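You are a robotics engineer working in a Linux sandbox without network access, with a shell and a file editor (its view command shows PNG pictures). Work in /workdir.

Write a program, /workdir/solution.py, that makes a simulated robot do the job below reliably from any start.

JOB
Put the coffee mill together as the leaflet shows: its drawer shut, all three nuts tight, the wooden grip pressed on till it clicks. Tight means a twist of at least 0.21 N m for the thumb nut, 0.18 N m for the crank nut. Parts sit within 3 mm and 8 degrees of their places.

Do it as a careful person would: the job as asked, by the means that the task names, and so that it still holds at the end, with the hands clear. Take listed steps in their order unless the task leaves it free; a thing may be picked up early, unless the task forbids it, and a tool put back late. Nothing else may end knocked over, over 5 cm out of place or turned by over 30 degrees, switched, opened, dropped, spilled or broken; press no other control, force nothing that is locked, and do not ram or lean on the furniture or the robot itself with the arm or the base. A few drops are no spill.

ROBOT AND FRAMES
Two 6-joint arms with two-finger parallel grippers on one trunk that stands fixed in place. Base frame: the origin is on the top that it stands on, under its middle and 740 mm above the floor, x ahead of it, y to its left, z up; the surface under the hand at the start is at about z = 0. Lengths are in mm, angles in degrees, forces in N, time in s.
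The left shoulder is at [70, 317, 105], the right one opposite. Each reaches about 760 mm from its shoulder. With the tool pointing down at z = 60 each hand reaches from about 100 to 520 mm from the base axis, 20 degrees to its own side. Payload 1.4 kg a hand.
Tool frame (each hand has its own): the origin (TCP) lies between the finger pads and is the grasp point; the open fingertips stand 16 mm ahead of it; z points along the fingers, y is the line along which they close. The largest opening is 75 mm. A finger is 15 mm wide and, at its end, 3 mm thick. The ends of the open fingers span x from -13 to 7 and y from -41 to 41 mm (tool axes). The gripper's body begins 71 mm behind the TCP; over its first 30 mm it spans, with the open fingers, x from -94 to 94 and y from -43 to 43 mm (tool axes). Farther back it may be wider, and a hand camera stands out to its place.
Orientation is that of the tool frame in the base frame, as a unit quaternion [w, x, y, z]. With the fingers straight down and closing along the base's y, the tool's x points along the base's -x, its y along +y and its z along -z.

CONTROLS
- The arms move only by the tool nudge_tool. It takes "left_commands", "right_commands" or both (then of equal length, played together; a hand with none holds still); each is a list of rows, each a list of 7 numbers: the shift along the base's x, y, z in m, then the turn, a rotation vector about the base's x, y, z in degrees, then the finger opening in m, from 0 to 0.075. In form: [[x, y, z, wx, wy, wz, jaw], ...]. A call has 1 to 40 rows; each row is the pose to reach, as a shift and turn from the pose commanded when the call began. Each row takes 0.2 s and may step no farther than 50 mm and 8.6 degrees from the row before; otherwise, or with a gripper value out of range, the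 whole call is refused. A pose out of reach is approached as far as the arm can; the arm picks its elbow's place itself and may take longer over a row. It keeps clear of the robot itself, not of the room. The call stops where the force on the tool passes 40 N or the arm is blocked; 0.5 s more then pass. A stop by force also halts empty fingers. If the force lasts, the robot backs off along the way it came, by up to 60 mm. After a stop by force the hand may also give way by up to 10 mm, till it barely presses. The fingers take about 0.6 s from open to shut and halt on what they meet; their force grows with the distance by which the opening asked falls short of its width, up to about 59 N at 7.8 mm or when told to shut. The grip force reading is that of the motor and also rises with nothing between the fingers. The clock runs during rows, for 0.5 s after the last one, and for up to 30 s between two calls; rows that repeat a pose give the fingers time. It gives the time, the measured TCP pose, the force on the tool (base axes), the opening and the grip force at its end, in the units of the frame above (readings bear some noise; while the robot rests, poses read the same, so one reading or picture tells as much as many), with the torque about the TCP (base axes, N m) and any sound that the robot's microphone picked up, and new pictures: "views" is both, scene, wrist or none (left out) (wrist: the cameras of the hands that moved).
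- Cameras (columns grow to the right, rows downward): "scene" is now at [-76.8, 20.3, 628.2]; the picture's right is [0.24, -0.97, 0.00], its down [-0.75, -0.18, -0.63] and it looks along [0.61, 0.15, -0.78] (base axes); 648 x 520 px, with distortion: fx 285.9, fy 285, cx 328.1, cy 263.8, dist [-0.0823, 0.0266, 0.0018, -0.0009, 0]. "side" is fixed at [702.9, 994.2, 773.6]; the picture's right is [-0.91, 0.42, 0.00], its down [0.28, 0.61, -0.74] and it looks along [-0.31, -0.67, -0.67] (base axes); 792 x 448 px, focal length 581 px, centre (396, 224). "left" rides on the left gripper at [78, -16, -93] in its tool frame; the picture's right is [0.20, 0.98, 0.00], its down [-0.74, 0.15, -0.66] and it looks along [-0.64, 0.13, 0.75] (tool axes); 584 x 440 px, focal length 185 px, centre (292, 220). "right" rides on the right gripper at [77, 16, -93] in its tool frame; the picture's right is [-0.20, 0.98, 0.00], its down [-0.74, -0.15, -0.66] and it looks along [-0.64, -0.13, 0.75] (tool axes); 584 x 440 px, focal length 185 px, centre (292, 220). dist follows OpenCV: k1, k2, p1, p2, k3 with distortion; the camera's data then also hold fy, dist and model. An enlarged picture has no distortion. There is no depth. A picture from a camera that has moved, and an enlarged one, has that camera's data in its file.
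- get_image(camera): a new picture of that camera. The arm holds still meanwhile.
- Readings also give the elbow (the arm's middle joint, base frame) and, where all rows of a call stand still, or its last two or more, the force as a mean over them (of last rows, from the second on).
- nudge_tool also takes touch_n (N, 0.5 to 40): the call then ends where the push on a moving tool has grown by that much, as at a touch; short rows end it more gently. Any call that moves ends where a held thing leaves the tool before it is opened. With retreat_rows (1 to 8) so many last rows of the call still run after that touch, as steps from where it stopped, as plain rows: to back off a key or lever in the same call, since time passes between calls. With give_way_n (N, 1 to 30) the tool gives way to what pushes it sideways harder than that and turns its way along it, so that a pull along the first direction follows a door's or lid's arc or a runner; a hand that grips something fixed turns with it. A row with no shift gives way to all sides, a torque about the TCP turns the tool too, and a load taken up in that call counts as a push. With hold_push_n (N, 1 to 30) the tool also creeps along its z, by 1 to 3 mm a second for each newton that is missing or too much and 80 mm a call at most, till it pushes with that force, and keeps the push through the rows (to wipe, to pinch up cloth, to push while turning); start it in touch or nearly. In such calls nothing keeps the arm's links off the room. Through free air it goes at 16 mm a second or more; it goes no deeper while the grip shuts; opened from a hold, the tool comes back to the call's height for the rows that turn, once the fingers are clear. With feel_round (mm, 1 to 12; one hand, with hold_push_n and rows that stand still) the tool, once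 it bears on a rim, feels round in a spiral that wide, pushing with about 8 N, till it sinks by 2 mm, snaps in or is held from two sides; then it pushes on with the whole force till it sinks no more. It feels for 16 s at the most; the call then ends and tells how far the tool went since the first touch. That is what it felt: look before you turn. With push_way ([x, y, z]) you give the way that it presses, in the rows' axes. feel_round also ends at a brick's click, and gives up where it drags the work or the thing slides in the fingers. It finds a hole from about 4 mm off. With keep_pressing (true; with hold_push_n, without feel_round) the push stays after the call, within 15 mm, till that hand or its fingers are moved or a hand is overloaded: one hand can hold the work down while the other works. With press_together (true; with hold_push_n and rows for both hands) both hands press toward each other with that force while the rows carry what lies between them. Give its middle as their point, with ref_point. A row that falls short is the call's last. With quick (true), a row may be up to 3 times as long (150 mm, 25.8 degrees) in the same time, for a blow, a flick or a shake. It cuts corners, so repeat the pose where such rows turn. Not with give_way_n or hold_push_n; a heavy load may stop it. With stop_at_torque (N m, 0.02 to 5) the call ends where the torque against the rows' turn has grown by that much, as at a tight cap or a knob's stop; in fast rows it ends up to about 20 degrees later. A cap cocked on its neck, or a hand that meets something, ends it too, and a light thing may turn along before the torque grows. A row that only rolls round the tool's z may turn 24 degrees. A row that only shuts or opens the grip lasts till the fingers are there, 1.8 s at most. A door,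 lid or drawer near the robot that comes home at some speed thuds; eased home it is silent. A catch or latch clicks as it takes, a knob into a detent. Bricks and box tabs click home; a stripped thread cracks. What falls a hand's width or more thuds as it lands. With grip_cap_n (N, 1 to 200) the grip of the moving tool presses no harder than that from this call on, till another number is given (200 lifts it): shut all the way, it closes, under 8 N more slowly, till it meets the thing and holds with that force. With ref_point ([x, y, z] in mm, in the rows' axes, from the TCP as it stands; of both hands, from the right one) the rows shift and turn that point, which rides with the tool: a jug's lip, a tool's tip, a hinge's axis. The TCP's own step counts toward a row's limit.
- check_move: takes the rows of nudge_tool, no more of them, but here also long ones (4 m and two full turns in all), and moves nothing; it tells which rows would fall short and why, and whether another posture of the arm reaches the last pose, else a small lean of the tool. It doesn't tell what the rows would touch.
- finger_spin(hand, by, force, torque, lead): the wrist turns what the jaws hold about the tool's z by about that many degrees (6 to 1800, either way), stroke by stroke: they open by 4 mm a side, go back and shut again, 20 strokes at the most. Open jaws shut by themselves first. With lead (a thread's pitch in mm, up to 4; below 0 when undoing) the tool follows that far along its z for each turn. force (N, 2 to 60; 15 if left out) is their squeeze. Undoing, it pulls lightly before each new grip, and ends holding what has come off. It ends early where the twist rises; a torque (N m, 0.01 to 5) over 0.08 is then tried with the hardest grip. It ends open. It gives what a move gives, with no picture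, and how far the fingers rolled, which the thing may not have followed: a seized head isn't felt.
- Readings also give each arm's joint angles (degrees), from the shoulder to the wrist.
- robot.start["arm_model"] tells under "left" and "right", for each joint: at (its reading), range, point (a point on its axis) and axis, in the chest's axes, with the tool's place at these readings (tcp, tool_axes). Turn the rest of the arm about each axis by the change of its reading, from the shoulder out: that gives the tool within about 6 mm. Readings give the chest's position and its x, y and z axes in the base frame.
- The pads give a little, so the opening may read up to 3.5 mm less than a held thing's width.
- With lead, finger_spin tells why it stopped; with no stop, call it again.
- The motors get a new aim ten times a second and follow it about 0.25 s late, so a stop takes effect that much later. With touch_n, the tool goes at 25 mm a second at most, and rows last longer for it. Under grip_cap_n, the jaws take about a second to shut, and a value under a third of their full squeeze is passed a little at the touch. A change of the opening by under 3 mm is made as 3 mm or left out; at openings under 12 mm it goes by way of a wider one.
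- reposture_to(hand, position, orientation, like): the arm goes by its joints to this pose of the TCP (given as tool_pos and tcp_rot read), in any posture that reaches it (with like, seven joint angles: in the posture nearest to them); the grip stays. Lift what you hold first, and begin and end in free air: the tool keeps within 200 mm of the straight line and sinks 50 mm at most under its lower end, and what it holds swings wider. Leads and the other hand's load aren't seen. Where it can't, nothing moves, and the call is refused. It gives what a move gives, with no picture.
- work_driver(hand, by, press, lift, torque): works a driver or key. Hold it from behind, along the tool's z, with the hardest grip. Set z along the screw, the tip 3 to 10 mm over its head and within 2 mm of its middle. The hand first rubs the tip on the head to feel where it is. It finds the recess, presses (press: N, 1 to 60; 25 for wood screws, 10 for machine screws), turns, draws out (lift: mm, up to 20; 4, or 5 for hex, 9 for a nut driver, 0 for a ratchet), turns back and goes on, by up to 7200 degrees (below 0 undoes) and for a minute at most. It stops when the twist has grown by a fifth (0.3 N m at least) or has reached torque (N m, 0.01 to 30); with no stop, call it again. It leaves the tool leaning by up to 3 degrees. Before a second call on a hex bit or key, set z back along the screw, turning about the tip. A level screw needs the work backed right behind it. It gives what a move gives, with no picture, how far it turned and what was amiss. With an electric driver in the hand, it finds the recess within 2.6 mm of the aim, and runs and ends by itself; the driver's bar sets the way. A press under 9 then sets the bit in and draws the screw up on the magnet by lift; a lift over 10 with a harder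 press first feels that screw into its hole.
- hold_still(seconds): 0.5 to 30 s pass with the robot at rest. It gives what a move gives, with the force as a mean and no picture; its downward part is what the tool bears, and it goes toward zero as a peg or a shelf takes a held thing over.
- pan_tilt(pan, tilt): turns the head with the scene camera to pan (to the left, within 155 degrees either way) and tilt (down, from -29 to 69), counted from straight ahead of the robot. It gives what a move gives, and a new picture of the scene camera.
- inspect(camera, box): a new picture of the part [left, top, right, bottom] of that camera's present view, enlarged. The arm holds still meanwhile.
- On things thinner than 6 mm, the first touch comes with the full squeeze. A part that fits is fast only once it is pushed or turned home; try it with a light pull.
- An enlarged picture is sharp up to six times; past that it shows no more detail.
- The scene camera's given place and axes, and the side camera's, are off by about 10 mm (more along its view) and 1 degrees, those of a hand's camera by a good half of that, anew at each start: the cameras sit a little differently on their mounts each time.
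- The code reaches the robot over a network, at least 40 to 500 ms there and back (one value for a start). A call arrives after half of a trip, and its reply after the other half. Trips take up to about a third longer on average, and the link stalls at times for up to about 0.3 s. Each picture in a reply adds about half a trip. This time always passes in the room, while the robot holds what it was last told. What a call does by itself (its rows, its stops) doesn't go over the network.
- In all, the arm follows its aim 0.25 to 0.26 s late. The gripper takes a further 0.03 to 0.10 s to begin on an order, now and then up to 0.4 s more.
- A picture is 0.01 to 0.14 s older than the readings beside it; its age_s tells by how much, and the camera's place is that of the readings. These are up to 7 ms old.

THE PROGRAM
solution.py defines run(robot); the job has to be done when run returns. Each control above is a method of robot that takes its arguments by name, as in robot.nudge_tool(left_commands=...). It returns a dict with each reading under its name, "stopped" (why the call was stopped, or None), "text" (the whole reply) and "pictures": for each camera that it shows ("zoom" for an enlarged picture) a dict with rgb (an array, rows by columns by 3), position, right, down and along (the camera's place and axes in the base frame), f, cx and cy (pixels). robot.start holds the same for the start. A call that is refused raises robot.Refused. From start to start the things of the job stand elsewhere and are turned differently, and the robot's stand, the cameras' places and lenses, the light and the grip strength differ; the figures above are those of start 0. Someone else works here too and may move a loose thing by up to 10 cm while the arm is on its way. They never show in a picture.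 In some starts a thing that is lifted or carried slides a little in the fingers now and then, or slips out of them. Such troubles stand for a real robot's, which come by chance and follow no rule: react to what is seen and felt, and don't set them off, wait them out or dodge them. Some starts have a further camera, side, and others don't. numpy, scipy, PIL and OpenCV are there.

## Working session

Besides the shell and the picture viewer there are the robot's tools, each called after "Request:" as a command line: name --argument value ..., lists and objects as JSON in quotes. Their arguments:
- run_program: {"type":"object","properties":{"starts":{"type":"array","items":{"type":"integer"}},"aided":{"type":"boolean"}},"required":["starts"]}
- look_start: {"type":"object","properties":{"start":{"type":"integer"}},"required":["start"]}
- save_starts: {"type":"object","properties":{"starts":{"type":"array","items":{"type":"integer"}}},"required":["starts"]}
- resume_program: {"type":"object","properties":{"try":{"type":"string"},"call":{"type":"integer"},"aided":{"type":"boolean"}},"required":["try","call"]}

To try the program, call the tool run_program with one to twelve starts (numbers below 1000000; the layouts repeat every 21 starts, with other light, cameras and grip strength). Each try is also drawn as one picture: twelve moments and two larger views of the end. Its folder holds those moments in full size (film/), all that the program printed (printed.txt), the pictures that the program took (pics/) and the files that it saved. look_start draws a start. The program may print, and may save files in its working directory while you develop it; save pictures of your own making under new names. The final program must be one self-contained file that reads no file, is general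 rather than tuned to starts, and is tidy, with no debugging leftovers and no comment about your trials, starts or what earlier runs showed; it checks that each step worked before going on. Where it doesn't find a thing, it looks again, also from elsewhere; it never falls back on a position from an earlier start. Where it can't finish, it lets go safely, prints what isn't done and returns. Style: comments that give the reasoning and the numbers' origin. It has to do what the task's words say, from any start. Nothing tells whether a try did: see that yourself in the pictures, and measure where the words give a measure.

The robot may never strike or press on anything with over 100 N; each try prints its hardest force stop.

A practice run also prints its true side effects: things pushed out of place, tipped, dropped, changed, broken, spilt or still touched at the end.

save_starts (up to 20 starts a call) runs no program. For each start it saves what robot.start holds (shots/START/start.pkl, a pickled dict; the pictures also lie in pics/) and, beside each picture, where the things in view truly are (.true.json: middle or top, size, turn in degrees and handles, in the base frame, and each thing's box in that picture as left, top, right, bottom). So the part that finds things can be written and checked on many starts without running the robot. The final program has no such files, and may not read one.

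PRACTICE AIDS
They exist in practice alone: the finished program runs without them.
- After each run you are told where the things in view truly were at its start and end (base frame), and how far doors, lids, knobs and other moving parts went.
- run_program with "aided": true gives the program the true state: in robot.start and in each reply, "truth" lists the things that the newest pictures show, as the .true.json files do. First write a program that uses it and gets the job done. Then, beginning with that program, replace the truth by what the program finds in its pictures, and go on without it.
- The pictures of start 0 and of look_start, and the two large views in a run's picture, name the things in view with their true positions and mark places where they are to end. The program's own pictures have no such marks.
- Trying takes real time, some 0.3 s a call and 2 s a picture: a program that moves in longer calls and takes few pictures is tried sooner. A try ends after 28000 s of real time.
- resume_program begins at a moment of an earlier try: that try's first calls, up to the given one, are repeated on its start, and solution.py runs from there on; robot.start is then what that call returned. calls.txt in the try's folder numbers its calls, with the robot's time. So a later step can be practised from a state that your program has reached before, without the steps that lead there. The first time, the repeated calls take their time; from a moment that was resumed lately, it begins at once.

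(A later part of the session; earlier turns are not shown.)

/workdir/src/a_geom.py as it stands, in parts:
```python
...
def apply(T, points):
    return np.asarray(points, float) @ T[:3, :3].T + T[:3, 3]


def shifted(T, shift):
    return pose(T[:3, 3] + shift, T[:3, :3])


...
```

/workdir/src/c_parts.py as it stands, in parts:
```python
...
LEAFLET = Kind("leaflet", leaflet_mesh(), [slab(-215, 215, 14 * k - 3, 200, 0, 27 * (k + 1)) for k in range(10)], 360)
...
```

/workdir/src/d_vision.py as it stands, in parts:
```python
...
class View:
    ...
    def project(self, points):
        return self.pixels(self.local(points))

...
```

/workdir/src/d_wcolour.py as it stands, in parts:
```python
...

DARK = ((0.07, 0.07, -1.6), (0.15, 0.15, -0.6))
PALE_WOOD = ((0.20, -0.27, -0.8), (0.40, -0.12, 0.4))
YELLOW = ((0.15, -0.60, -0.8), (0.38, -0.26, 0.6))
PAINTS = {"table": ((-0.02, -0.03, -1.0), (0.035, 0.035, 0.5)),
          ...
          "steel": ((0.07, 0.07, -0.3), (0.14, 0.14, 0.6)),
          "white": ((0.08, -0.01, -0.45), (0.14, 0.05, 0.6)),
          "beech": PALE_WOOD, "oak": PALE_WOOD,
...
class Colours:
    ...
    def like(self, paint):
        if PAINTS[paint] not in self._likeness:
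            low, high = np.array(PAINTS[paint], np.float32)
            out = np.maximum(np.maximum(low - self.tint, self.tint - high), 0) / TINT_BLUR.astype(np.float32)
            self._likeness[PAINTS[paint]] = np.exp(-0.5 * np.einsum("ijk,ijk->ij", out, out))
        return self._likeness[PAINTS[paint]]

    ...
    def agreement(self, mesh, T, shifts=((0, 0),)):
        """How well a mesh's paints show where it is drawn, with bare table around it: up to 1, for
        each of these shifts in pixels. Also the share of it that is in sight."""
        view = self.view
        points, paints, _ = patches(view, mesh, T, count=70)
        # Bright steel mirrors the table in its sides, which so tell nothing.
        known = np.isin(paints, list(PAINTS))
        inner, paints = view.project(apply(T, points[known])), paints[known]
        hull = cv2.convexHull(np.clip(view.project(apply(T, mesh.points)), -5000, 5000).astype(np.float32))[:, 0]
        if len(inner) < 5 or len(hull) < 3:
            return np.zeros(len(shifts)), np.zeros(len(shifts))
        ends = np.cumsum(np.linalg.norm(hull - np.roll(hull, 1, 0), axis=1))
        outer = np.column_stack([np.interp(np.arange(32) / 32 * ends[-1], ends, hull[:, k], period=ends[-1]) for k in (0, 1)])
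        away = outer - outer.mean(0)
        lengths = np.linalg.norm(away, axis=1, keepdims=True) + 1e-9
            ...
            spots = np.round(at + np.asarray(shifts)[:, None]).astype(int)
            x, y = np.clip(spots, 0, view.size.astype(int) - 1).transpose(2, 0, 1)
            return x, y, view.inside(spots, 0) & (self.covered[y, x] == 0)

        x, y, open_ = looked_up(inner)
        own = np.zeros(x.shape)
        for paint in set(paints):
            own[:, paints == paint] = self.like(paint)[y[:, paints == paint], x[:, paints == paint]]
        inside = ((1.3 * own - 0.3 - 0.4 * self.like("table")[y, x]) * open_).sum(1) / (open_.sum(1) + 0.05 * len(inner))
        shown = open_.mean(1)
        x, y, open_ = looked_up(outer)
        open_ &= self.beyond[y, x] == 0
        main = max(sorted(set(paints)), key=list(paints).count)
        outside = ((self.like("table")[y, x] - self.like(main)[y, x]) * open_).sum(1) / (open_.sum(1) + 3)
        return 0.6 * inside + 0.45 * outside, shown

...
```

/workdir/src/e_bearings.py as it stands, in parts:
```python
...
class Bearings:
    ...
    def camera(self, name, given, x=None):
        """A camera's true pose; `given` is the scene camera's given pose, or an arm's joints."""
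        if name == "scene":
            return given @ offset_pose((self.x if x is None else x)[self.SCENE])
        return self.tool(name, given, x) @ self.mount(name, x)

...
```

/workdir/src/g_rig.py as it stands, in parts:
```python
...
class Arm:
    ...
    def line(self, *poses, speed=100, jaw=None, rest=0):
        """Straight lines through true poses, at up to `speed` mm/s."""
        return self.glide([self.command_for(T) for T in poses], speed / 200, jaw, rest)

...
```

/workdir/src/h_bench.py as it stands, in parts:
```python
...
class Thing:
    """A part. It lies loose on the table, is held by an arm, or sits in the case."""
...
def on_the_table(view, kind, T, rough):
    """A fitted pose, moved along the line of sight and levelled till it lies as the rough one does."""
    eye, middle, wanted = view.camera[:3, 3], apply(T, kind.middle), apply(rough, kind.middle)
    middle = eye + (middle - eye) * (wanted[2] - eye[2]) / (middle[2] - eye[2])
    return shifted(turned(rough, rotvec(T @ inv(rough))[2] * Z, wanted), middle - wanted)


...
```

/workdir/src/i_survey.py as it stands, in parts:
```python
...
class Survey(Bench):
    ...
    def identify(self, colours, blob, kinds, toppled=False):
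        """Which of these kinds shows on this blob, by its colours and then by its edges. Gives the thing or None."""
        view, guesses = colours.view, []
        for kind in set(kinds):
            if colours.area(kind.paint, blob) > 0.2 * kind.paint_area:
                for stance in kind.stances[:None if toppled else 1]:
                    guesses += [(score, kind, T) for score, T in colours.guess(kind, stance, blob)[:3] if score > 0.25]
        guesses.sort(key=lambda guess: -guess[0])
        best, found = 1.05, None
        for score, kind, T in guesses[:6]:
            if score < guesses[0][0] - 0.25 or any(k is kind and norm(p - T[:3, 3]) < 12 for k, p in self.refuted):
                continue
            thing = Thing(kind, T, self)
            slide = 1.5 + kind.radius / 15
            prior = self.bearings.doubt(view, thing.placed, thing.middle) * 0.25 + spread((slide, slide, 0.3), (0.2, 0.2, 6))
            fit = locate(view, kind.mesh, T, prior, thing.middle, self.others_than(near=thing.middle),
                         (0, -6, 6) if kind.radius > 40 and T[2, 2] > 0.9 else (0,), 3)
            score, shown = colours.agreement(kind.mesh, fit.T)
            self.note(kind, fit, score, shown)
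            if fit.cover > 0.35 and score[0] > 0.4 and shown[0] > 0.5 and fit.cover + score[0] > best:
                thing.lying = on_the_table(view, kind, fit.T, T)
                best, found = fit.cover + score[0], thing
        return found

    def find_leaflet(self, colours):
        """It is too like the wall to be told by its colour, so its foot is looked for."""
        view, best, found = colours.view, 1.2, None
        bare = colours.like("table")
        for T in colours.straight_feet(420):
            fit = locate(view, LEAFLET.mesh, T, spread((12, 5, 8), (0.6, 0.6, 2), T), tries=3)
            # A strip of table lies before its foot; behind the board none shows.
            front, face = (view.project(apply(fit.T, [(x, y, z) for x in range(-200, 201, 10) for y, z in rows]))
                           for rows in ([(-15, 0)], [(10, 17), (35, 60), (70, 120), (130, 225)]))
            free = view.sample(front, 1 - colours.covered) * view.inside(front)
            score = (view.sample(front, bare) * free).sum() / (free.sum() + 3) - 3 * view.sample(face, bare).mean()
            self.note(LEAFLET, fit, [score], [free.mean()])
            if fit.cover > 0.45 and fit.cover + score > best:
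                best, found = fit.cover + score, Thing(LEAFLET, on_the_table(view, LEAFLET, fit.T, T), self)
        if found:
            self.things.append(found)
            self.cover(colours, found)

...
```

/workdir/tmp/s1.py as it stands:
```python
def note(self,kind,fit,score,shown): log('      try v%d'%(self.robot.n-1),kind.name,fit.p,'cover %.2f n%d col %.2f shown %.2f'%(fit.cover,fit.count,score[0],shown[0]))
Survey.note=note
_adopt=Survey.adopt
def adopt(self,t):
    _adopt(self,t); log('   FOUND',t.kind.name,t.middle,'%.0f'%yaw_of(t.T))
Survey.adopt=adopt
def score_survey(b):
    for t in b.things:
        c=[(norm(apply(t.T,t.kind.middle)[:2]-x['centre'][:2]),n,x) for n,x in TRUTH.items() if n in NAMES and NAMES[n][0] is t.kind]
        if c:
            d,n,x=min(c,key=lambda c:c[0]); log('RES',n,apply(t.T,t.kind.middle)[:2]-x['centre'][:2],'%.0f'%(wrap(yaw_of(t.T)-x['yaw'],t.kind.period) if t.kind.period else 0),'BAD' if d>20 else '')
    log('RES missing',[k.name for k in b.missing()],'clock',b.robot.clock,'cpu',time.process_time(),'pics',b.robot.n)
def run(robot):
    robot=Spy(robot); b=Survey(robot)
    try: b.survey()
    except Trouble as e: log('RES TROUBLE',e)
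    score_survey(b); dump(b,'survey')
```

View /workdir/tmp/a.png

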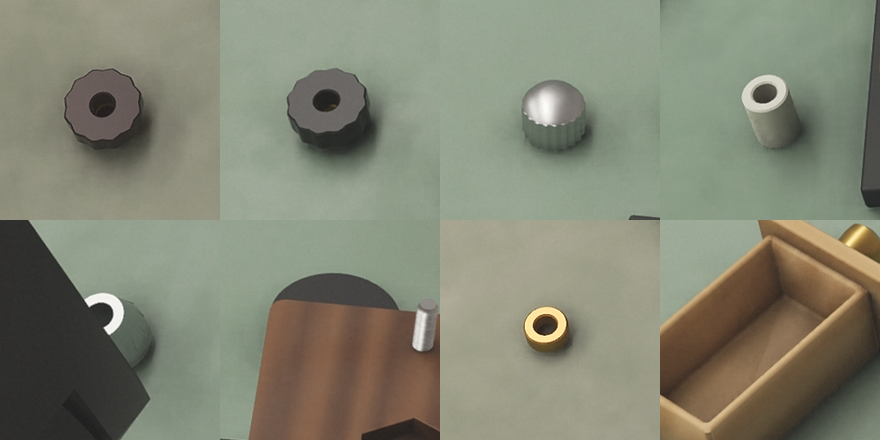

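```bash
cd /workdir && python3 - <<'E'
s=open('src/d_wcolour.py').read()
s=s.replace("(0.15, 0.15, -0.6))","(0.15, 0.15, -0.45))")
s=s.replace('"white": ((0.08, -0.01, -0.45), (0.14, 0.05, 0.6)),','"mirror": ((-0.02, -0.02, -1.0), (0.045, 0.045, -0.25)),      # bright steel mirrors the table in its sides\n          "white": ((0.065, -0.02, -0.5), (0.14, 0.06, 0.6)),')
s=s.replace("YELLOW = ((0.15, -0.60, -0.8), (0.38, -0.26, 0.6))","YELLOW = ((0.10, -0.60, -0.8), (0.38, -0.25, 0.7))")
s=s.replace('''        # Bright steel mirrors the table in its sides, which so tell nothing.
''','')
s=s.replace('''0.4 * self.like("table")[y, x]) * open_)''','''0.4 * self.like("table")[y, x] * (paints != "mirror")) * open_)''')
s=s.replace('''        main = max(sorted(set(paints)), key=list(paints).count)
''','''        main = max(sorted(set(paints)), key=lambda paint: (paint != "mirror") * (paints == paint).sum())
''')
open('src/d_wcolour.py','w').write(s)
s=open('src/i_survey.py').read()
s=s.replace('''            # A strip of table lies before its foot; behind the board none shows.
            front, face = (view.project(apply(fit.T, [(x''','''            # The fit may catch on the printed frame, so it only tells the place along the foot's line.
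            T = shifted(T, T[:3, 0] * (T[:3, 0] @ (on_the_table(view, LEAFLET, fit.T, T) - T)[:3, 3]))
            # A strip of table lies before its foot; behind the board none shows.
            front, face = (view.project(apply(T, [(x''').replace("Thing(LEAFLET, on_the_table(view, LEAFLET, fit.T, T), self)","Thing(LEAFLET, T, self)").replace("[(-15, 0)]","[(-20, 0)]")
open('src/i_survey.py','w').write(s)
E
./py tmp/o1.py 24 25 27 | cut -c1-110;  ./py tmp/o4.py 21 22 23 24 25 26 27 28 29 30 31 | grep -v '^ .*[0-9] d \[\] \[\]  ' | cut -c1-250; ./mk tmp/lib1.py tmp/s1.py
```

```text
      try leaflet [569.24 412.47  15.88] -87 cover 0.91 n268 col 0.87 shown 0.51
24 0.27980661392211914 ['leaflet'] [332.0, 210.0, 55.0]
      try leaflet [ 550.73 -206.55    6.57] -174 cover 0.87 n243 col 0.79 shown 1.00
25 0.28238487243652344 ['leaflet'] [394.0, -4.0, 55.0]
      try leaflet [ 633.65 -242.84    2.59] -177 cover 0.87 n309 col 0.76 shown 1.00
      try leaflet [ 409.76 -441.94    4.05] -82 cover 0.39 n400 col 0.58 shown 0.78
27 0.3134477138519287 ['leaflet'] [428.0, -22.0, 55.0]
21 10.7s case27/84 draw66/90 burr76/94 bloc86/90 wash89/89 burr70/91 slee95/91 hopp88/97 cove77/96 ring86/90 ring86/93 arm81/86 nut77/84 nut78/85 nut65/90 grip84/96
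22 17.1s case45/90 draw62/87 bloc85/89 wash88/88 slee94/91 hopp85/95 cove84/93 ring74/92 ring79/90 arm80/86 nut78/88 nut68/82 nut68/95 grip76/87
23 16.7s case48/87 draw64/94 burr79/94 bloc88/89 wash65/58 burr81/91 slee91/89 hopp82/89 cove86/95 ring81/88 ring74/86 arm83/89 nut65/88 nut72/77 nut69/90 grip80/94
   24 crank arm v 21 d 1.377187721804559 179.59318869455672  [] ['crank arm 0.55/0.71/0.52', 'crank arm 0.76/0.77/0.48', 'thumb nut 0.32/0.40/1.00']
24 18.4s case42/85 bloc88/90 wash82/93 burr62/91 slee95/90 hopp87/97 cove81/87 ring90/93 ring94/84 arm55/71 nut69/80 nut82/89 nut56/89 grip82/98
25 16.4s case69/89 draw64/80 burr72/92 bloc84/90 wash86/85 burr78/90 slee84/72 hopp85/95 cove83/96 ring60/91 ring81/93 arm50/78 nut66/79 nut62/81 nut60/91 grip84/96
26 21.3s case72/81 draw60/81 burr77/91 bloc87/88 wash64/76 burr69/89 slee87/80 hopp86/94 cove82/93 ring64/91 ring81/92 arm50/82 nut63/87 nut77/87 nut72/91 grip80/96
27 14.5s case75/90 draw40/57 burr72/92 bloc85/92 wash82/91 burr48/55 slee93/90 hopp86/98 ring59/74 ring78/90 arm50/75 nut66/79 nut62/79 nut76/93 grip88/98
28 18.2s case71/90 draw73/92 burr73/95 bloc86/92 wash76/85 burr70/91 slee95/87 hopp85/95 cove77/94 ring68/92 ring89/93 arm33/-2 nut81/90 nut65/86 nut70/91 grip76/85
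29 17.2s case39/76 draw59/93 burr70/93 bloc86/89 wash75/93 burr76/95 slee89/81 hopp87/97 cove70/93 ring74/95 ring90/93 arm83/80 nut80/80 nut81/78 nut62/87 grip86/97
30 15.1s case64/94 draw62/88 bloc84/91 wash89/83 burr62/90 slee94/93 hopp86/94 ring74/91 ring87/91 nut78/93 nut69/87 nut58/92 grip41/87
31 20.3s case73/87 draw60/94 burr70/94 bloc85/91 wash78/91 burr72/89 slee95/86 hopp87/97 cove82/96 ring78/92 ring86/93 arm73/84 nut66/86 nut69/86 nut55/92
```

```bash
cd /workdir && python3 - <<'E'
s=open('src/i_survey.py').read()
s=s.replace('''            if fit.cover > 0.35 and score[0] > 0.4 and shown[0] > 0.5 and fit.cover + score[0] > best:
                thing.lying = on_the_table(view, kind, fit.T, T)
                best, found = fit.cover + score[0], thing
''','''            if fit.cover > 0.35 and score[0] > 0.4 and shown[0] > 0.35 and fit.cover + score[0] > best:
                # What is largely hidden is left for another camera.
                thing.lying = on_the_table(view, kind, fit.T, T)
                best, found = fit.cover + score[0], thing if shown[0] > 0.65 else None
''').replace("best, found = 1.05, None","best, found = 1.15, None")
open('src/i_survey.py','w').write(s)
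E
./mk tmp/lib1.py tmp/s1.py
```

```text
(no output)
```

Request:
run_program --starts '[32,35,36,40,42,45]' --aided true

```text
start 32: the program ran to its end; ended at 20 s after 15 calls; force stops 0; side effects: none; picture: runs/029_start32/film.png
truly, at the start (base frame, mm): mill case middle [457.0, 186.0, 55.0], turned -133.0 degrees; grounds drawer middle [521.0, 329.0, 22.0], turned -143.0 degrees; outer burr middle [394.0, 384.0, 11.0], turned -122.0 degrees; steel spindle middle [495.0, 42.0, 81.0], turned -139.0 degrees; thrust washer middle [210.0, 245.0, 4.0], turned -125.0 degrees; cone burr middle [307.0, -2.0, 11.0], turned 173.0 degrees; spindle sleeve middle [477.0, -92.0, 14.0], turned 155.0 degrees; red hopper middle [658.0, 269.0, 29.0], turned -136.0 degrees; hopper cover middle [567.0, 428.0, 8.0], turned 98.0 degrees; notched grind ring middle [240.0, -82.0, 6.0], turned -40.0 degrees; lock ring middle [240.0, 79.0, 4.0], turned 143.0 degrees; crank arm middle [291.0, 154.0, 14.0], turned 113.0 degrees; thumb nut middle [306.0, -190.0, 8.0], turned 70.0 degrees; thumb nut middle [603.0, 141.0, 8.0], turned 142.0 degrees; crank nut middle [357.0, 66.0, 10.0], turned -162.0 degrees; wooden crank grip middle [136.0, 8.0, 13.0], turned -175.0 degrees
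truly, at the end (base frame, mm): mill case middle [457.0, 186.0, 55.0], turned -133.0 degrees; grounds drawer middle [521.0, 329.0, 22.0], turned -143.0 degrees; outer burr middle [394.0, 384.0, 11.0], turned -122.0 degrees; steel spindle middle [495.0, 42.0, 81.0], turned -139.0 degrees; thrust washer middle [210.0, 245.0, 4.0], turned -125.0 degrees; cone burr middle [307.0, -2.0, 11.0], turned 173.0 degrees; spindle sleeve middle [477.0, -92.0, 14.0], turned 155.0 degrees; red hopper middle [658.0, 269.0, 29.0], turned -136.0 degrees; hopper cover middle [567.0, 428.0, 8.0], turned 98.0 degrees; notched grind ring middle [240.0, -82.0, 6.0], turned -40.0 degrees; lock ring middle [240.0, 79.0, 4.0], turned 143.0 degrees; crank arm middle [291.0, 154.0, 14.0], turned 113.0 degrees; thumb nut middle [306.0, -190.0, 8.0], turned 70.0 degrees; thumb nut middle [603.0, 141.0, 8.0], turned 142.0 degrees; crank nut middle [357.0, 66.0, 10.0], turned -162.0 degrees; wooden crank grip middle [136.0, 8.0, 13.0], turned -175.0 degrees

start 35: the program ran to its end; ended at 19 s after 15 calls; force stops 0; side effects: none; picture: runs/029_start35/film.png
truly, at the start (base frame, mm): mill case middle [461.0, -56.0, 55.0], turned -174.0 degrees; grounds drawer middle [610.0, -14.0, 22.0], turned 175.0 degrees; outer burr middle [400.0, 90.0, 11.0], turned -110.0 degrees; steel spindle middle [320.0, -128.0, 81.0], turned -173.0 degrees; thrust washer middle [215.0, -124.0, 4.0], turned -105.0 degrees; cone burr middle [169.0, 64.0, 11.0], turned 147.0 degrees; spindle sleeve middle [78.0, -30.0, 14.0], turned 52.0 degrees; red hopper middle [785.0, 76.0, 29.0], turned 79.0 degrees; hopper cover middle [722.0, -80.0, 8.0], turned -78.0 degrees; notched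 grind ring middle [237.0, -306.0, 6.0], turned -37.0 degrees; lock ring middle [249.0, -62.0, 4.0], turned 6.0 degrees; crank arm middle [571.0, 165.0, 14.0], turned 100.0 degrees; thumb nut middle [272.0, -9.0, 8.0], turned 127.0 degrees; thumb nut middle [191.0, -18.0, 8.0], turned -125.0 degrees; crank nut middle [405.0, 204.0, 10.0], turned -145.0 degrees; wooden crank grip middle [518.0, 69.0, 13.0], turned -124.0 degrees
truly, at the end (base frame, mm): mill case middle [461.0, -56.0, 55.0], turned -174.0 degrees; grounds drawer middle [610.0, -14.0, 22.0], turned 175.0 degrees; outer burr middle [400.0, 90.0, 11.0], turned -110.0 degrees; steel spindle middle [320.0, -128.0, 81.0], turned -173.0 degrees; thrust washer middle [215.0, -124.0, 4.0], turned -105.0 degrees; cone burr middle [169.0, 64.0, 11.0], turned 147.0 degrees; spindle sleeve middle [78.0, -30.0, 14.0], turned 52.0 degrees; red hopper middle [785.0, 76.0, 29.0], turned 79.0 degrees; hopper cover middle [722.0, -80.0, 8.0], turned -78.0 degrees; notched grind ring middle [237.0, -306.0, 6.0], turned -37.0 degrees; lock ring middle [249.0, -62.0, 4.0], turned 6.0 degrees; crank arm middle [571.0, 165.0, 14.0], turned 100.0 degrees; thumb nut middle [272.0, -9.0, 8.0], turned 127.0 degrees; thumb nut middle [191.0, -18.0, 8.0], turned -125.0 degrees; crank nut middle [405.0, 204.0, 10.0], turned -145.0 degrees; wooden crank grip middle [518.0, 69.0, 13.0], turned -124.0 degrees

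start 36: the program ran to its end; ended at 20 s after 15 calls; force stops 0; side effects: none; picture: runs/029_start36/film.png
truly, at the start (base frame, mm): mill case middle [375.0, -270.0, 55.0], turned 50.0 degrees; grounds drawer middle [521.0, -329.0, 22.0], turned 146.0 degrees; outer burr middle [737.0, -454.0, 11.0], turned -69.0 degrees; steel spindle middle [205.0, -142.0, 81.0], turned 124.0 degrees; thrust washer middle [151.0, -195.0, 4.0], turned 105.0 degrees; cone burr middle [75.0, -164.0, 11.0], turned -3.0 degrees; spindle sleeve middle [17.0, -140.0, 14.0], turned 143.0 degrees; red hopper middle [476.0, -463.0, 29.0], turned 138.0 degrees; hopper cover middle [638.0, -252.0, 8.0], turned 49.0 degrees; notched grind ring middle [431.0, -133.0, 6.0], turned -109.0 degrees; lock ring middle [371.0, -109.0, 4.0], turned -135.0 degrees; crank arm middle [580.0, -101.0, 14.0], turned -31.0 degrees; thumb nut middle [267.0, 15.0, 8.0], turned -103.0 degrees; thumb nut middle [137.0, -268.0, 8.0], turned 39.0 degrees; crank nut middle [489.0, -46.0, 10.0], turned -143.0 degrees; wooden crank grip middle [128.0, -36.0, 13.0], turned -152.0 degrees
truly, at the end (base frame, mm): mill case middle [375.0, -270.0, 55.0], turned 50.0 degrees; grounds drawer middle [521.0, -329.0, 22.0], turned 146.0 degrees; outer burr middle [737.0, -454.0, 11.0], turned -69.0 degrees; steel spindle middle [205.0, -142.0, 81.0], turned 124.0 degrees; thrust washer middle [151.0, -195.0, 4.0], turned 105.0 degrees; cone burr middle [75.0, -164.0, 11.0], turned -3.0 degrees; spindle sleeve middle [17.0, -140.0, 14.0], turned 143.0 degrees; red hopper middle [476.0, -463.0, 29.0], turned 138.0 degrees; hopper cover middle [638.0, -252.0, 8.0], turned 49.0 degrees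; notched grind ring middle [431.0, -133.0, 6.0], turned -109.0 degrees; lock ring middle [371.0, -109.0, 4.0], turned -135.0 degrees; crank arm middle [580.0, -101.0, 14.0], turned -31.0 degrees; thumb nut middle [267.0, 15.0, 8.0], turned -103.0 degrees; thumb nut middle [137.0, -268.0, 8.0], turned 39.0 degrees; crank nut middle [489.0, -46.0, 10.0], turned -143.0 degrees; wooden crank grip middle [128.0, -36.0, 13.0], turned -152.0 degrees

start 40: the program ran to its end; ended at 17 s after 15 calls; force stops 0; side effects: none; picture: runs/029_start40/film.png
truly, at the start (base frame, mm): mill case middle [457.0, -55.0, 55.0], turned -178.0 degrees; grounds drawer middle [594.0, -28.0, 22.0], turned -180.0 degrees; outer burr middle [469.0, -193.0, 11.0], turned 167.0 degrees; steel spindle middle [260.0, -118.0, 81.0], turned 154.0 degrees; thrust washer middle [389.0, 221.0, 4.0], turned 38.0 degrees; cone burr middle [380.0, 54.0, 11.0], turned 111.0 degrees; spindle sleeve middle [79.0, -18.0, 14.0], turned 17.0 degrees; red hopper middle [730.0, -160.0, 29.0], turned -35.0 degrees; hopper cover middle [720.0, 15.0, 8.0], turned -161.0 degrees; notched grind ring middle [285.0, 123.0, 6.0], turned -30.0 degrees; lock ring middle [232.0, -206.0, 4.0], turned -180.0 degrees; crank arm middle [564.0, 113.0, 14.0], turned -160.0 degrees; thumb nut middle [139.0, -172.0, 8.0], turned -159.0 degrees; thumb nut middle [563.0, -182.0, 8.0], turned 44.0 degrees; crank nut middle [306.0, 63.0, 10.0], turned -155.0 degrees; wooden crank grip middle [449.0, 53.0, 13.0], turned 178.0 degrees
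truly, at the end (base frame, mm): mill case middle [457.0, -55.0, 55.0], turned -178.0 degrees; grounds drawer middle [594.0, -28.0, 22.0], turned -180.0 degrees; outer burr middle [469.0, -193.0, 11.0], turned 167.0 degrees; steel spindle middle [260.0, -118.0, 81.0], turned 154.0 degrees; thrust washer middle [389.0, 221.0, 4.0], turned 38.0 degrees; cone burr middle [380.0, 54.0, 11.0], turned 111.0 degrees; spindle sleeve middle [79.0, -18.0, 14.0], turned 17.0 degrees; red hopper middle [730.0, -160.0, 29.0], turned -35.0 degrees; hopper cover middle [720.0, 15.0, 8.0], turned -161.0 degrees; notched grind ring middle [285.0, 123.0, 6.0], turned -30.0 degrees; lock ring middle [232.0, -206.0, 4.0], turned -180.0 degrees; crank arm middle [564.0, 113.0, 14.0], turned -160.0 degrees; thumb nut middle [139.0, -172.0, 8.0], turned -159.0 degrees; thumb nut middle [563.0, -182.0, 8.0], turned 44.0 degrees; crank nut middle [306.0, 63.0, 10.0], turned -155.0 degrees; wooden crank grip middle [449.0, 53.0, 13.0], turned 178.0 degrees

start 42: the program ran to its end; ended at 18 s after 15 calls; force stops 0; side effects: none; picture: runs/029_start42/film.png
truly, at the start (base frame, mm): mill case middle [239.0, 362.0, 55.0], turned 117.0 degrees; grounds drawer middle [466.0, 395.0, 22.0], turned 44.0 degrees; outer burr middle [359.0, 520.0, 11.0], turned 119.0 degrees; steel spindle middle [468.0, 95.0, 81.0], turned -155.0 degrees; thrust washer middle [386.0, -47.0, 4.0], turned -94.0 degrees; cone burr middle [302.0, 76.0, 11.0], turned -43.0 degrees; spindle sleeve middle [301.0, 9.0, 14.0], turned 38.0 degrees; red hopper middle [612.0, 335.0, 29.0], turned -125.0 degrees; hopper cover middle [421.0, 269.0, 8.0], turned 24.0 degrees; notched grind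 ring middle [402.0, 165.0, 6.0], turned -106.0 degrees; lock ring middle [242.0, -20.0, 4.0], turned 123.0 degrees; crank arm middle [426.0, 609.0, 14.0], turned 11.0 degrees; thumb nut middle [286.0, 165.0, 8.0], turned 51.0 degrees; thumb nut middle [365.0, -146.0, 8.0], turned -68.0 degrees; crank nut middle [131.0, 175.0, 10.0], turned -128.0 degrees; wooden crank grip middle [168.0, 77.0, 13.0], turned 32.0 degrees
truly, at the end (base frame, mm): mill case middle [239.0, 362.0, 55.0], turned 117.0 degrees; grounds drawer middle [466.0, 395.0, 22.0], turned 44.0 degrees; outer burr middle [359.0, 520.0, 11.0], turned 119.0 degrees; steel spindle middle [468.0, 95.0, 81.0], turned -155.0 degrees; thrust washer middle [386.0, -47.0, 4.0], turned -94.0 degrees; cone burr middle [302.0, 76.0, 11.0], turned -43.0 degrees; spindle sleeve middle [301.0, 9.0, 14.0], turned 38.0 degrees; red hopper middle [612.0, 335.0, 29.0], turned -125.0 degrees; hopper cover middle [421.0, 269.0, 8.0], turned 24.0 degrees; notched grind ring middle [402.0, 165.0, 6.0], turned -106.0 degrees; lock ring middle [242.0, -20.0, 4.0], turned 123.0 degrees; crank arm middle [426.0, 609.0, 14.0], turned 11.0 degrees; thumb nut middle [286.0, 165.0, 8.0], turned 51.0 degrees; thumb nut middle [365.0, -146.0, 8.0], turned -68.0 degrees; crank nut middle [131.0, 175.0, 10.0], turned -128.0 degrees; wooden crank grip middle [168.0, 77.0, 13.0], turned 32.0 degrees

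start 45: the program ran to its end; ended at 16 s after 15 calls; force stops 0; side effects: none; picture: runs/029_start45/film.png
truly, at the start (base frame, mm): mill case middle [332.0, 210.0, 55.0], turned -91.0 degrees; grounds drawer middle [231.0, 570.0, 22.0], turned 83.0 degrees; outer burr middle [235.0, 450.0, 11.0], turned -56.0 degrees; steel spindle middle [309.0, 71.0, 81.0], turned -96.0 degrees; thrust washer middle [96.0, 166.0, 4.0], turned 98.0 degrees; cone burr middle [264.0, -6.0, 11.0], turned 172.0 degrees; spindle sleeve middle [217.0, 190.0, 14.0], turned 50.0 degrees; red hopper middle [405.0, 519.0, 29.0], turned -110.0 degrees; hopper cover middle [272.0, 364.0, 8.0], turned 111.0 degrees; notched grind ring middle [608.0, -3.0, 6.0], turned 22.0 degrees; lock ring middle [489.0, 229.0, 4.0], turned 2.0 degrees; crank arm middle [168.0, 246.0, 14.0], turned -84.0 degrees; thumb nut middle [172.0, -71.0, 8.0], turned 6.0 degrees; thumb nut middle [462.0, 355.0, 8.0], turned -34.0 degrees; crank nut middle [191.0, 63.0, 10.0], turned 98.0 degrees; wooden crank grip middle [293.0, -89.0, 13.0], turned 66.0 degrees
truly, at the end (base frame, mm): mill case middle [332.0, 210.0, 55.0], turned -91.0 degrees; grounds drawer middle [231.0, 570.0, 22.0], turned 83.0 degrees; outer burr middle [235.0, 450.0, 11.0], turned -56.0 degrees; steel spindle middle [309.0, 71.0, 81.0], turned -96.0 degrees; thrust washer middle [96.0, 166.0, 4.0], turned 98.0 degrees; cone burr middle [264.0, -6.0, 11.0], turned 172.0 degrees; spindle sleeve middle [217.0, 190.0, 14.0], turned 50.0 degrees; red hopper middle [405.0, 519.0, 29.0], turned -110.0 degrees; hopper cover middle [272.0, 364.0, 8.0], turned 111.0 degrees; notched grind ring middle [608.0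, -3.0, 6.0], turned 22.0 degrees; lock ring middle [489.0, 229.0, 4.0], turned 2.0 degrees; crank arm middle [168.0, 246.0, 14.0], turned -84.0 degrees; thumb nut middle [172.0, -71.0, 8.0], turned 6.0 degrees; thumb nut middle [462.0, 355.0, 8.0], turned -34.0 degrees; crank nut middle [191.0, 63.0, 10.0], turned 98.0 degrees; wooden crank grip middle [293.0, -89.0, 13.0], turned 66.0 degrees
```

```bash
cd /workdir; ls; ls src tmp | head -100; wc -l src/*.py; for d in runs/029_*; do echo == $d; tail -n 12 $d/log.txt; done
```

```text
__pycache__
dev.py
layouts.json
mk
mont.py
pics
py
runs
shapefit.py
shots
solution.py
src
start0
sv.py
tmp
src:
a_geom.py
b_mesh.py
c_parts.py
d_vision.py
d_wcolour.py
e_bearings.py
f_room.py
g_rig.py
h_bench.py
i_survey.py
j_hands.py
x_basic.py
x_dev.py

tmp:
C7.pkl
b.png
caseT.pkl
col.py
e1.py
e10.py
e11.py
e12.py
e2.py
e3.py
e4.py
e5.py
e6.py
e7.py
e8.py
e9.py
f.py
far.py
k.py
k2.py
kin.pkl
lay.py
lay2.py
lay3.py
lay4.py
lib1.py
log.txt
m0.png
m12.png
m18.png
m6.png
o1.py
o2.py
o3.py
o4.py
o5.py
pnp.py
replies.txt
s1.py
sf.py
t.py
t2.py
t3.py
v1.py
v2.py
v3.py
   181 src/a_geom.py
    94 src/b_mesh.py
   133 src/c_parts.py
   299 src/d_vision.py
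   171 src/d_wcolour.py
   133 src/e_bearings.py
   176 src/f_room.py
   150 src/g_rig.py
   163 src/h_bench.py
   249 src/i_survey.py
   100 src/j_hands.py
    59 src/x_basic.py
    71 src/x_dev.py
  1979 total
== runs/029_start32
      try v4 leaflet [601.25 168.13 -11.16] cover 0.43 n340 col -1.27 shown 1.00
      try v4 leaflet [1101.28  224.16   22.81] cover 0.25 n230 col -0.60 shown 1.00
      try v4 leaflet [488.95  38.16   0.31] cover 0.37 n404 col 0.00 shown 1.00
      try v4 leaflet [534.71 420.77 -36.44] cover 0.34 n197 col -0.93 shown 0.66
      try v5 mill case [455.73 183.82  -2.92] cover 0.64 n458 col 0.73 shown 1.00
      try v5 mill case [455.78 183.82  -2.99] cover 0.76 n464 col 0.81 shown 1.00
      try v5 mill case [404.56 163.1  -25.47] cover 0.24 n424 col 0.16 shown 0.86
   FOUND mill case [447.54 188.22  54.5 ] -132
RES TROUBLE there is no free path
RES mill case [-9.46  2.22] 1 
RES missing ["spindle's block", 'drawer', 'hopper', 'crank arm', 'hopper cover', 'outer burr', 'grind ring', 'wooden grip', 'thumb nut', 'thumb nut', 'crank nut', 'lock ring', 'cone burr', 'sleeve', 'thrust washer'] clock 15.6 cpu 2.987097789 pics 6
STATE survey call 15 clock 19.8
== runs/029_start35
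      try v4 leaflet [ 931.84 -289.43    5.2 ] cover 0.37 n241 col -1.55 shown 1.00
      try v4 leaflet [ 476.29 -151.74   23.05] cover 0.57 n295 col -1.39 shown 1.00
      try v4 leaflet [1019.57 -362.39   21.9 ] cover 0.41 n197 col -0.68 shown 1.00
      try v4 leaflet [474.84 -74.7   34.43] cover 0.35 n357 col -1.00 shown 1.00
      try v5 mill case [471.75 -56.3   -2.12] cover 0.72 n412 col 0.83 shown 1.00
      try v5 mill case [475.51 -56.92  -5.9 ] cover 0.27 n407 col 0.67 shown 1.00
      try v5 mill case [472.12 -56.43  -2.51] cover 0.62 n408 col 0.74 shown 1.00
   FOUND mill case [468.73 -48.48  54.5 ] -174
RES TROUBLE there is no free path
RES mill case [7.73 7.52] -0 
RES missing ["spindle's block", 'drawer', 'hopper', 'crank arm', 'hopper cover', 'outer burr', 'grind ring', 'wooden grip', 'thumb nut', 'thumb nut', 'crank nut', 'lock ring', 'cone burr', 'sleeve', 'thrust washer'] clock 15.3 cpu 2.932766779 pics 6
STATE survey call 15 clock 19.3
== runs/029_start36
      try v4 leaflet [ 442.7  -423.12   10.04] cover 0.31 n339 col -0.50 shown 0.61
      try v4 leaflet [ 449.19 -428.21    3.41] cover 0.47 n172 col -0.78 shown 0.56
      try v4 leaflet [ 244.21 -334.8    -7.1 ] cover 0.35 n236 col 0.20 shown 0.66
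      try v4 leaflet [ 496.57 -506.11  -35.5 ] cover 0.37 n213 col -0.74 shown 0.56
      try v5 mill case [ 369.15 -265.73   10.58] cover 0.63 n437 col 0.65 shown 1.00
      try v5 mill case [ 341.49 -259.51  -12.64] cover 0.15 n442 col 0.44 shown 0.96
      try v5 mill case [ 369.81 -266.06   10.03] cover 0.70 n409 col 0.68 shown 1.00
   FOUND mill case [ 384.11 -275.78   54.5 ] 51
RES TROUBLE there is no free path
RES mill case [ 9.11 -5.78] 1 
RES missing ["spindle's block", 'drawer', 'hopper', 'crank arm', 'hopper cover', 'outer burr', 'grind ring', 'wooden grip', 'thumb nut', 'thumb nut', 'crank nut', 'lock ring', 'cone burr', 'sleeve', 'thrust washer'] clock 15.4 cpu 3.002208389 pics 6
STATE survey call 15 clock 19.6
== runs/029_start40
      try v4 leaflet [575.28  -3.2   10.28] cover 0.32 n299 col -0.67 shown 1.00
      try v4 leaflet [ 653.91 -147.35    8.38] cover 0.40 n303 col -1.15 shown 1.00
      try v4 leaflet [1034.45 -385.14   11.17] cover 0.48 n224 col -0.75 shown 1.00
      try v4 leaflet [ 735.65 -287.79  -11.07] cover 0.75 n265 col 0.82 shown 1.00
      try v5 mill case [450.11 -61.56   5.41] cover 0.72 n412 col 0.89 shown 1.00
      try v5 mill case [458.91 -63.8   -3.19] cover 0.22 n428 col 0.83 shown 1.00
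      try v5 mill case [447.78 -47.54  -6.26] cover 0.27 n425 col 0.50 shown 1.00
   FOUND mill case [455.25 -54.68  54.5 ] -179
RES TROUBLE there is no free path
RES mill case [-1.75  0.32] -1 
RES missing ["spindle's block", 'drawer', 'hopper', 'crank arm', 'hopper cover', 'outer burr', 'grind ring', 'wooden grip', 'thumb nut', 'thumb nut', 'crank nut', 'lock ring', 'cone burr', 'sleeve', 'thrust washer'] clock 13.6 cpu 3.166035469 pics 6
STATE survey call 15 clock 17.0
== runs/029_start42
      try v4 leaflet [1132.46  416.61   18.1 ] cover 0.34 n158 col -0.62 shown 1.00
      try v4 leaflet [684.77 222.91  17.69] cover 0.58 n368 col 0.88 shown 1.00
      try v4 leaflet [277.16 590.98   9.33] cover 0.40 n213 col -1.44 shown 0.24
      try v4 leaflet [377.9  330.44  -8.28] cover 0.14 n300 col -0.81 shown 1.00
      try v5 mill case [230.61 356.73  13.34] cover 0.65 n394 col 0.87 shown 0.75
      try v5 mill case [232.91 360.5    8.79] cover 0.27 n368 col 0.52 shown 0.74
      try v5 mill case [268.41 357.64   8.25] cover 0.27 n394 col 0.55 shown 0.81
   FOUND mill case [244.96 368.38  54.5 ] 117
RES TROUBLE there is no free path
RES mill case [5.96 6.38] 0 
RES missing ["spindle's block", 'drawer', 'hopper', 'crank arm', 'hopper cover', 'outer burr', 'grind ring', 'wooden grip', 'thumb nut', 'thumb nut', 'crank nut', 'lock ring', 'cone burr', 'sleeve', 'thrust washer'] clock 14.4 cpu 2.650945613 pics 6
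STATE survey call 15 clock 17.6
== runs/029_start45
      try v4 leaflet [487.54 658.27  23.21] cover 0.65 n82 col 0.32 shown 0.29
      try v4 leaflet [560.02 214.45  -2.6 ] cover 0.39 n304 col 0.22 shown 1.00
      try v4 leaflet [ 95.69 678.04  -5.38] cover 0.35 n126 col -0.40 shown 0.29
      try v4 leaflet [496.97 407.84   9.69] cover 0.72 n256 col -0.25 shown 0.54
      try v5 mill case [334.71 218.63  10.53] cover 0.78 n427 col 0.92 shown 1.00
      try v5 mill case [334.82 218.33  10.48] cover 0.65 n422 col 0.83 shown 1.00
      try v5 mill case [331.03 199.91  -5.7 ] cover 0.24 n451 col 0.32 shown 1.00
   FOUND mill case [334.56 221.    54.5 ] -91
RES TROUBLE there is no free path
RES mill case [ 2.56 11.  ] 0 
RES missing ["spindle's block", 'drawer', 'hopper', 'crank arm', 'hopper cover', 'outer burr', 'grind ring', 'wooden grip', 'thumb nut', 'thumb nut', 'crank nut', 'lock ring', 'cone burr', 'sleeve', 'thrust washer'] clock 13.0 cpu 2.974529812 pics 6
STATE survey call 15 clock 16.1
```

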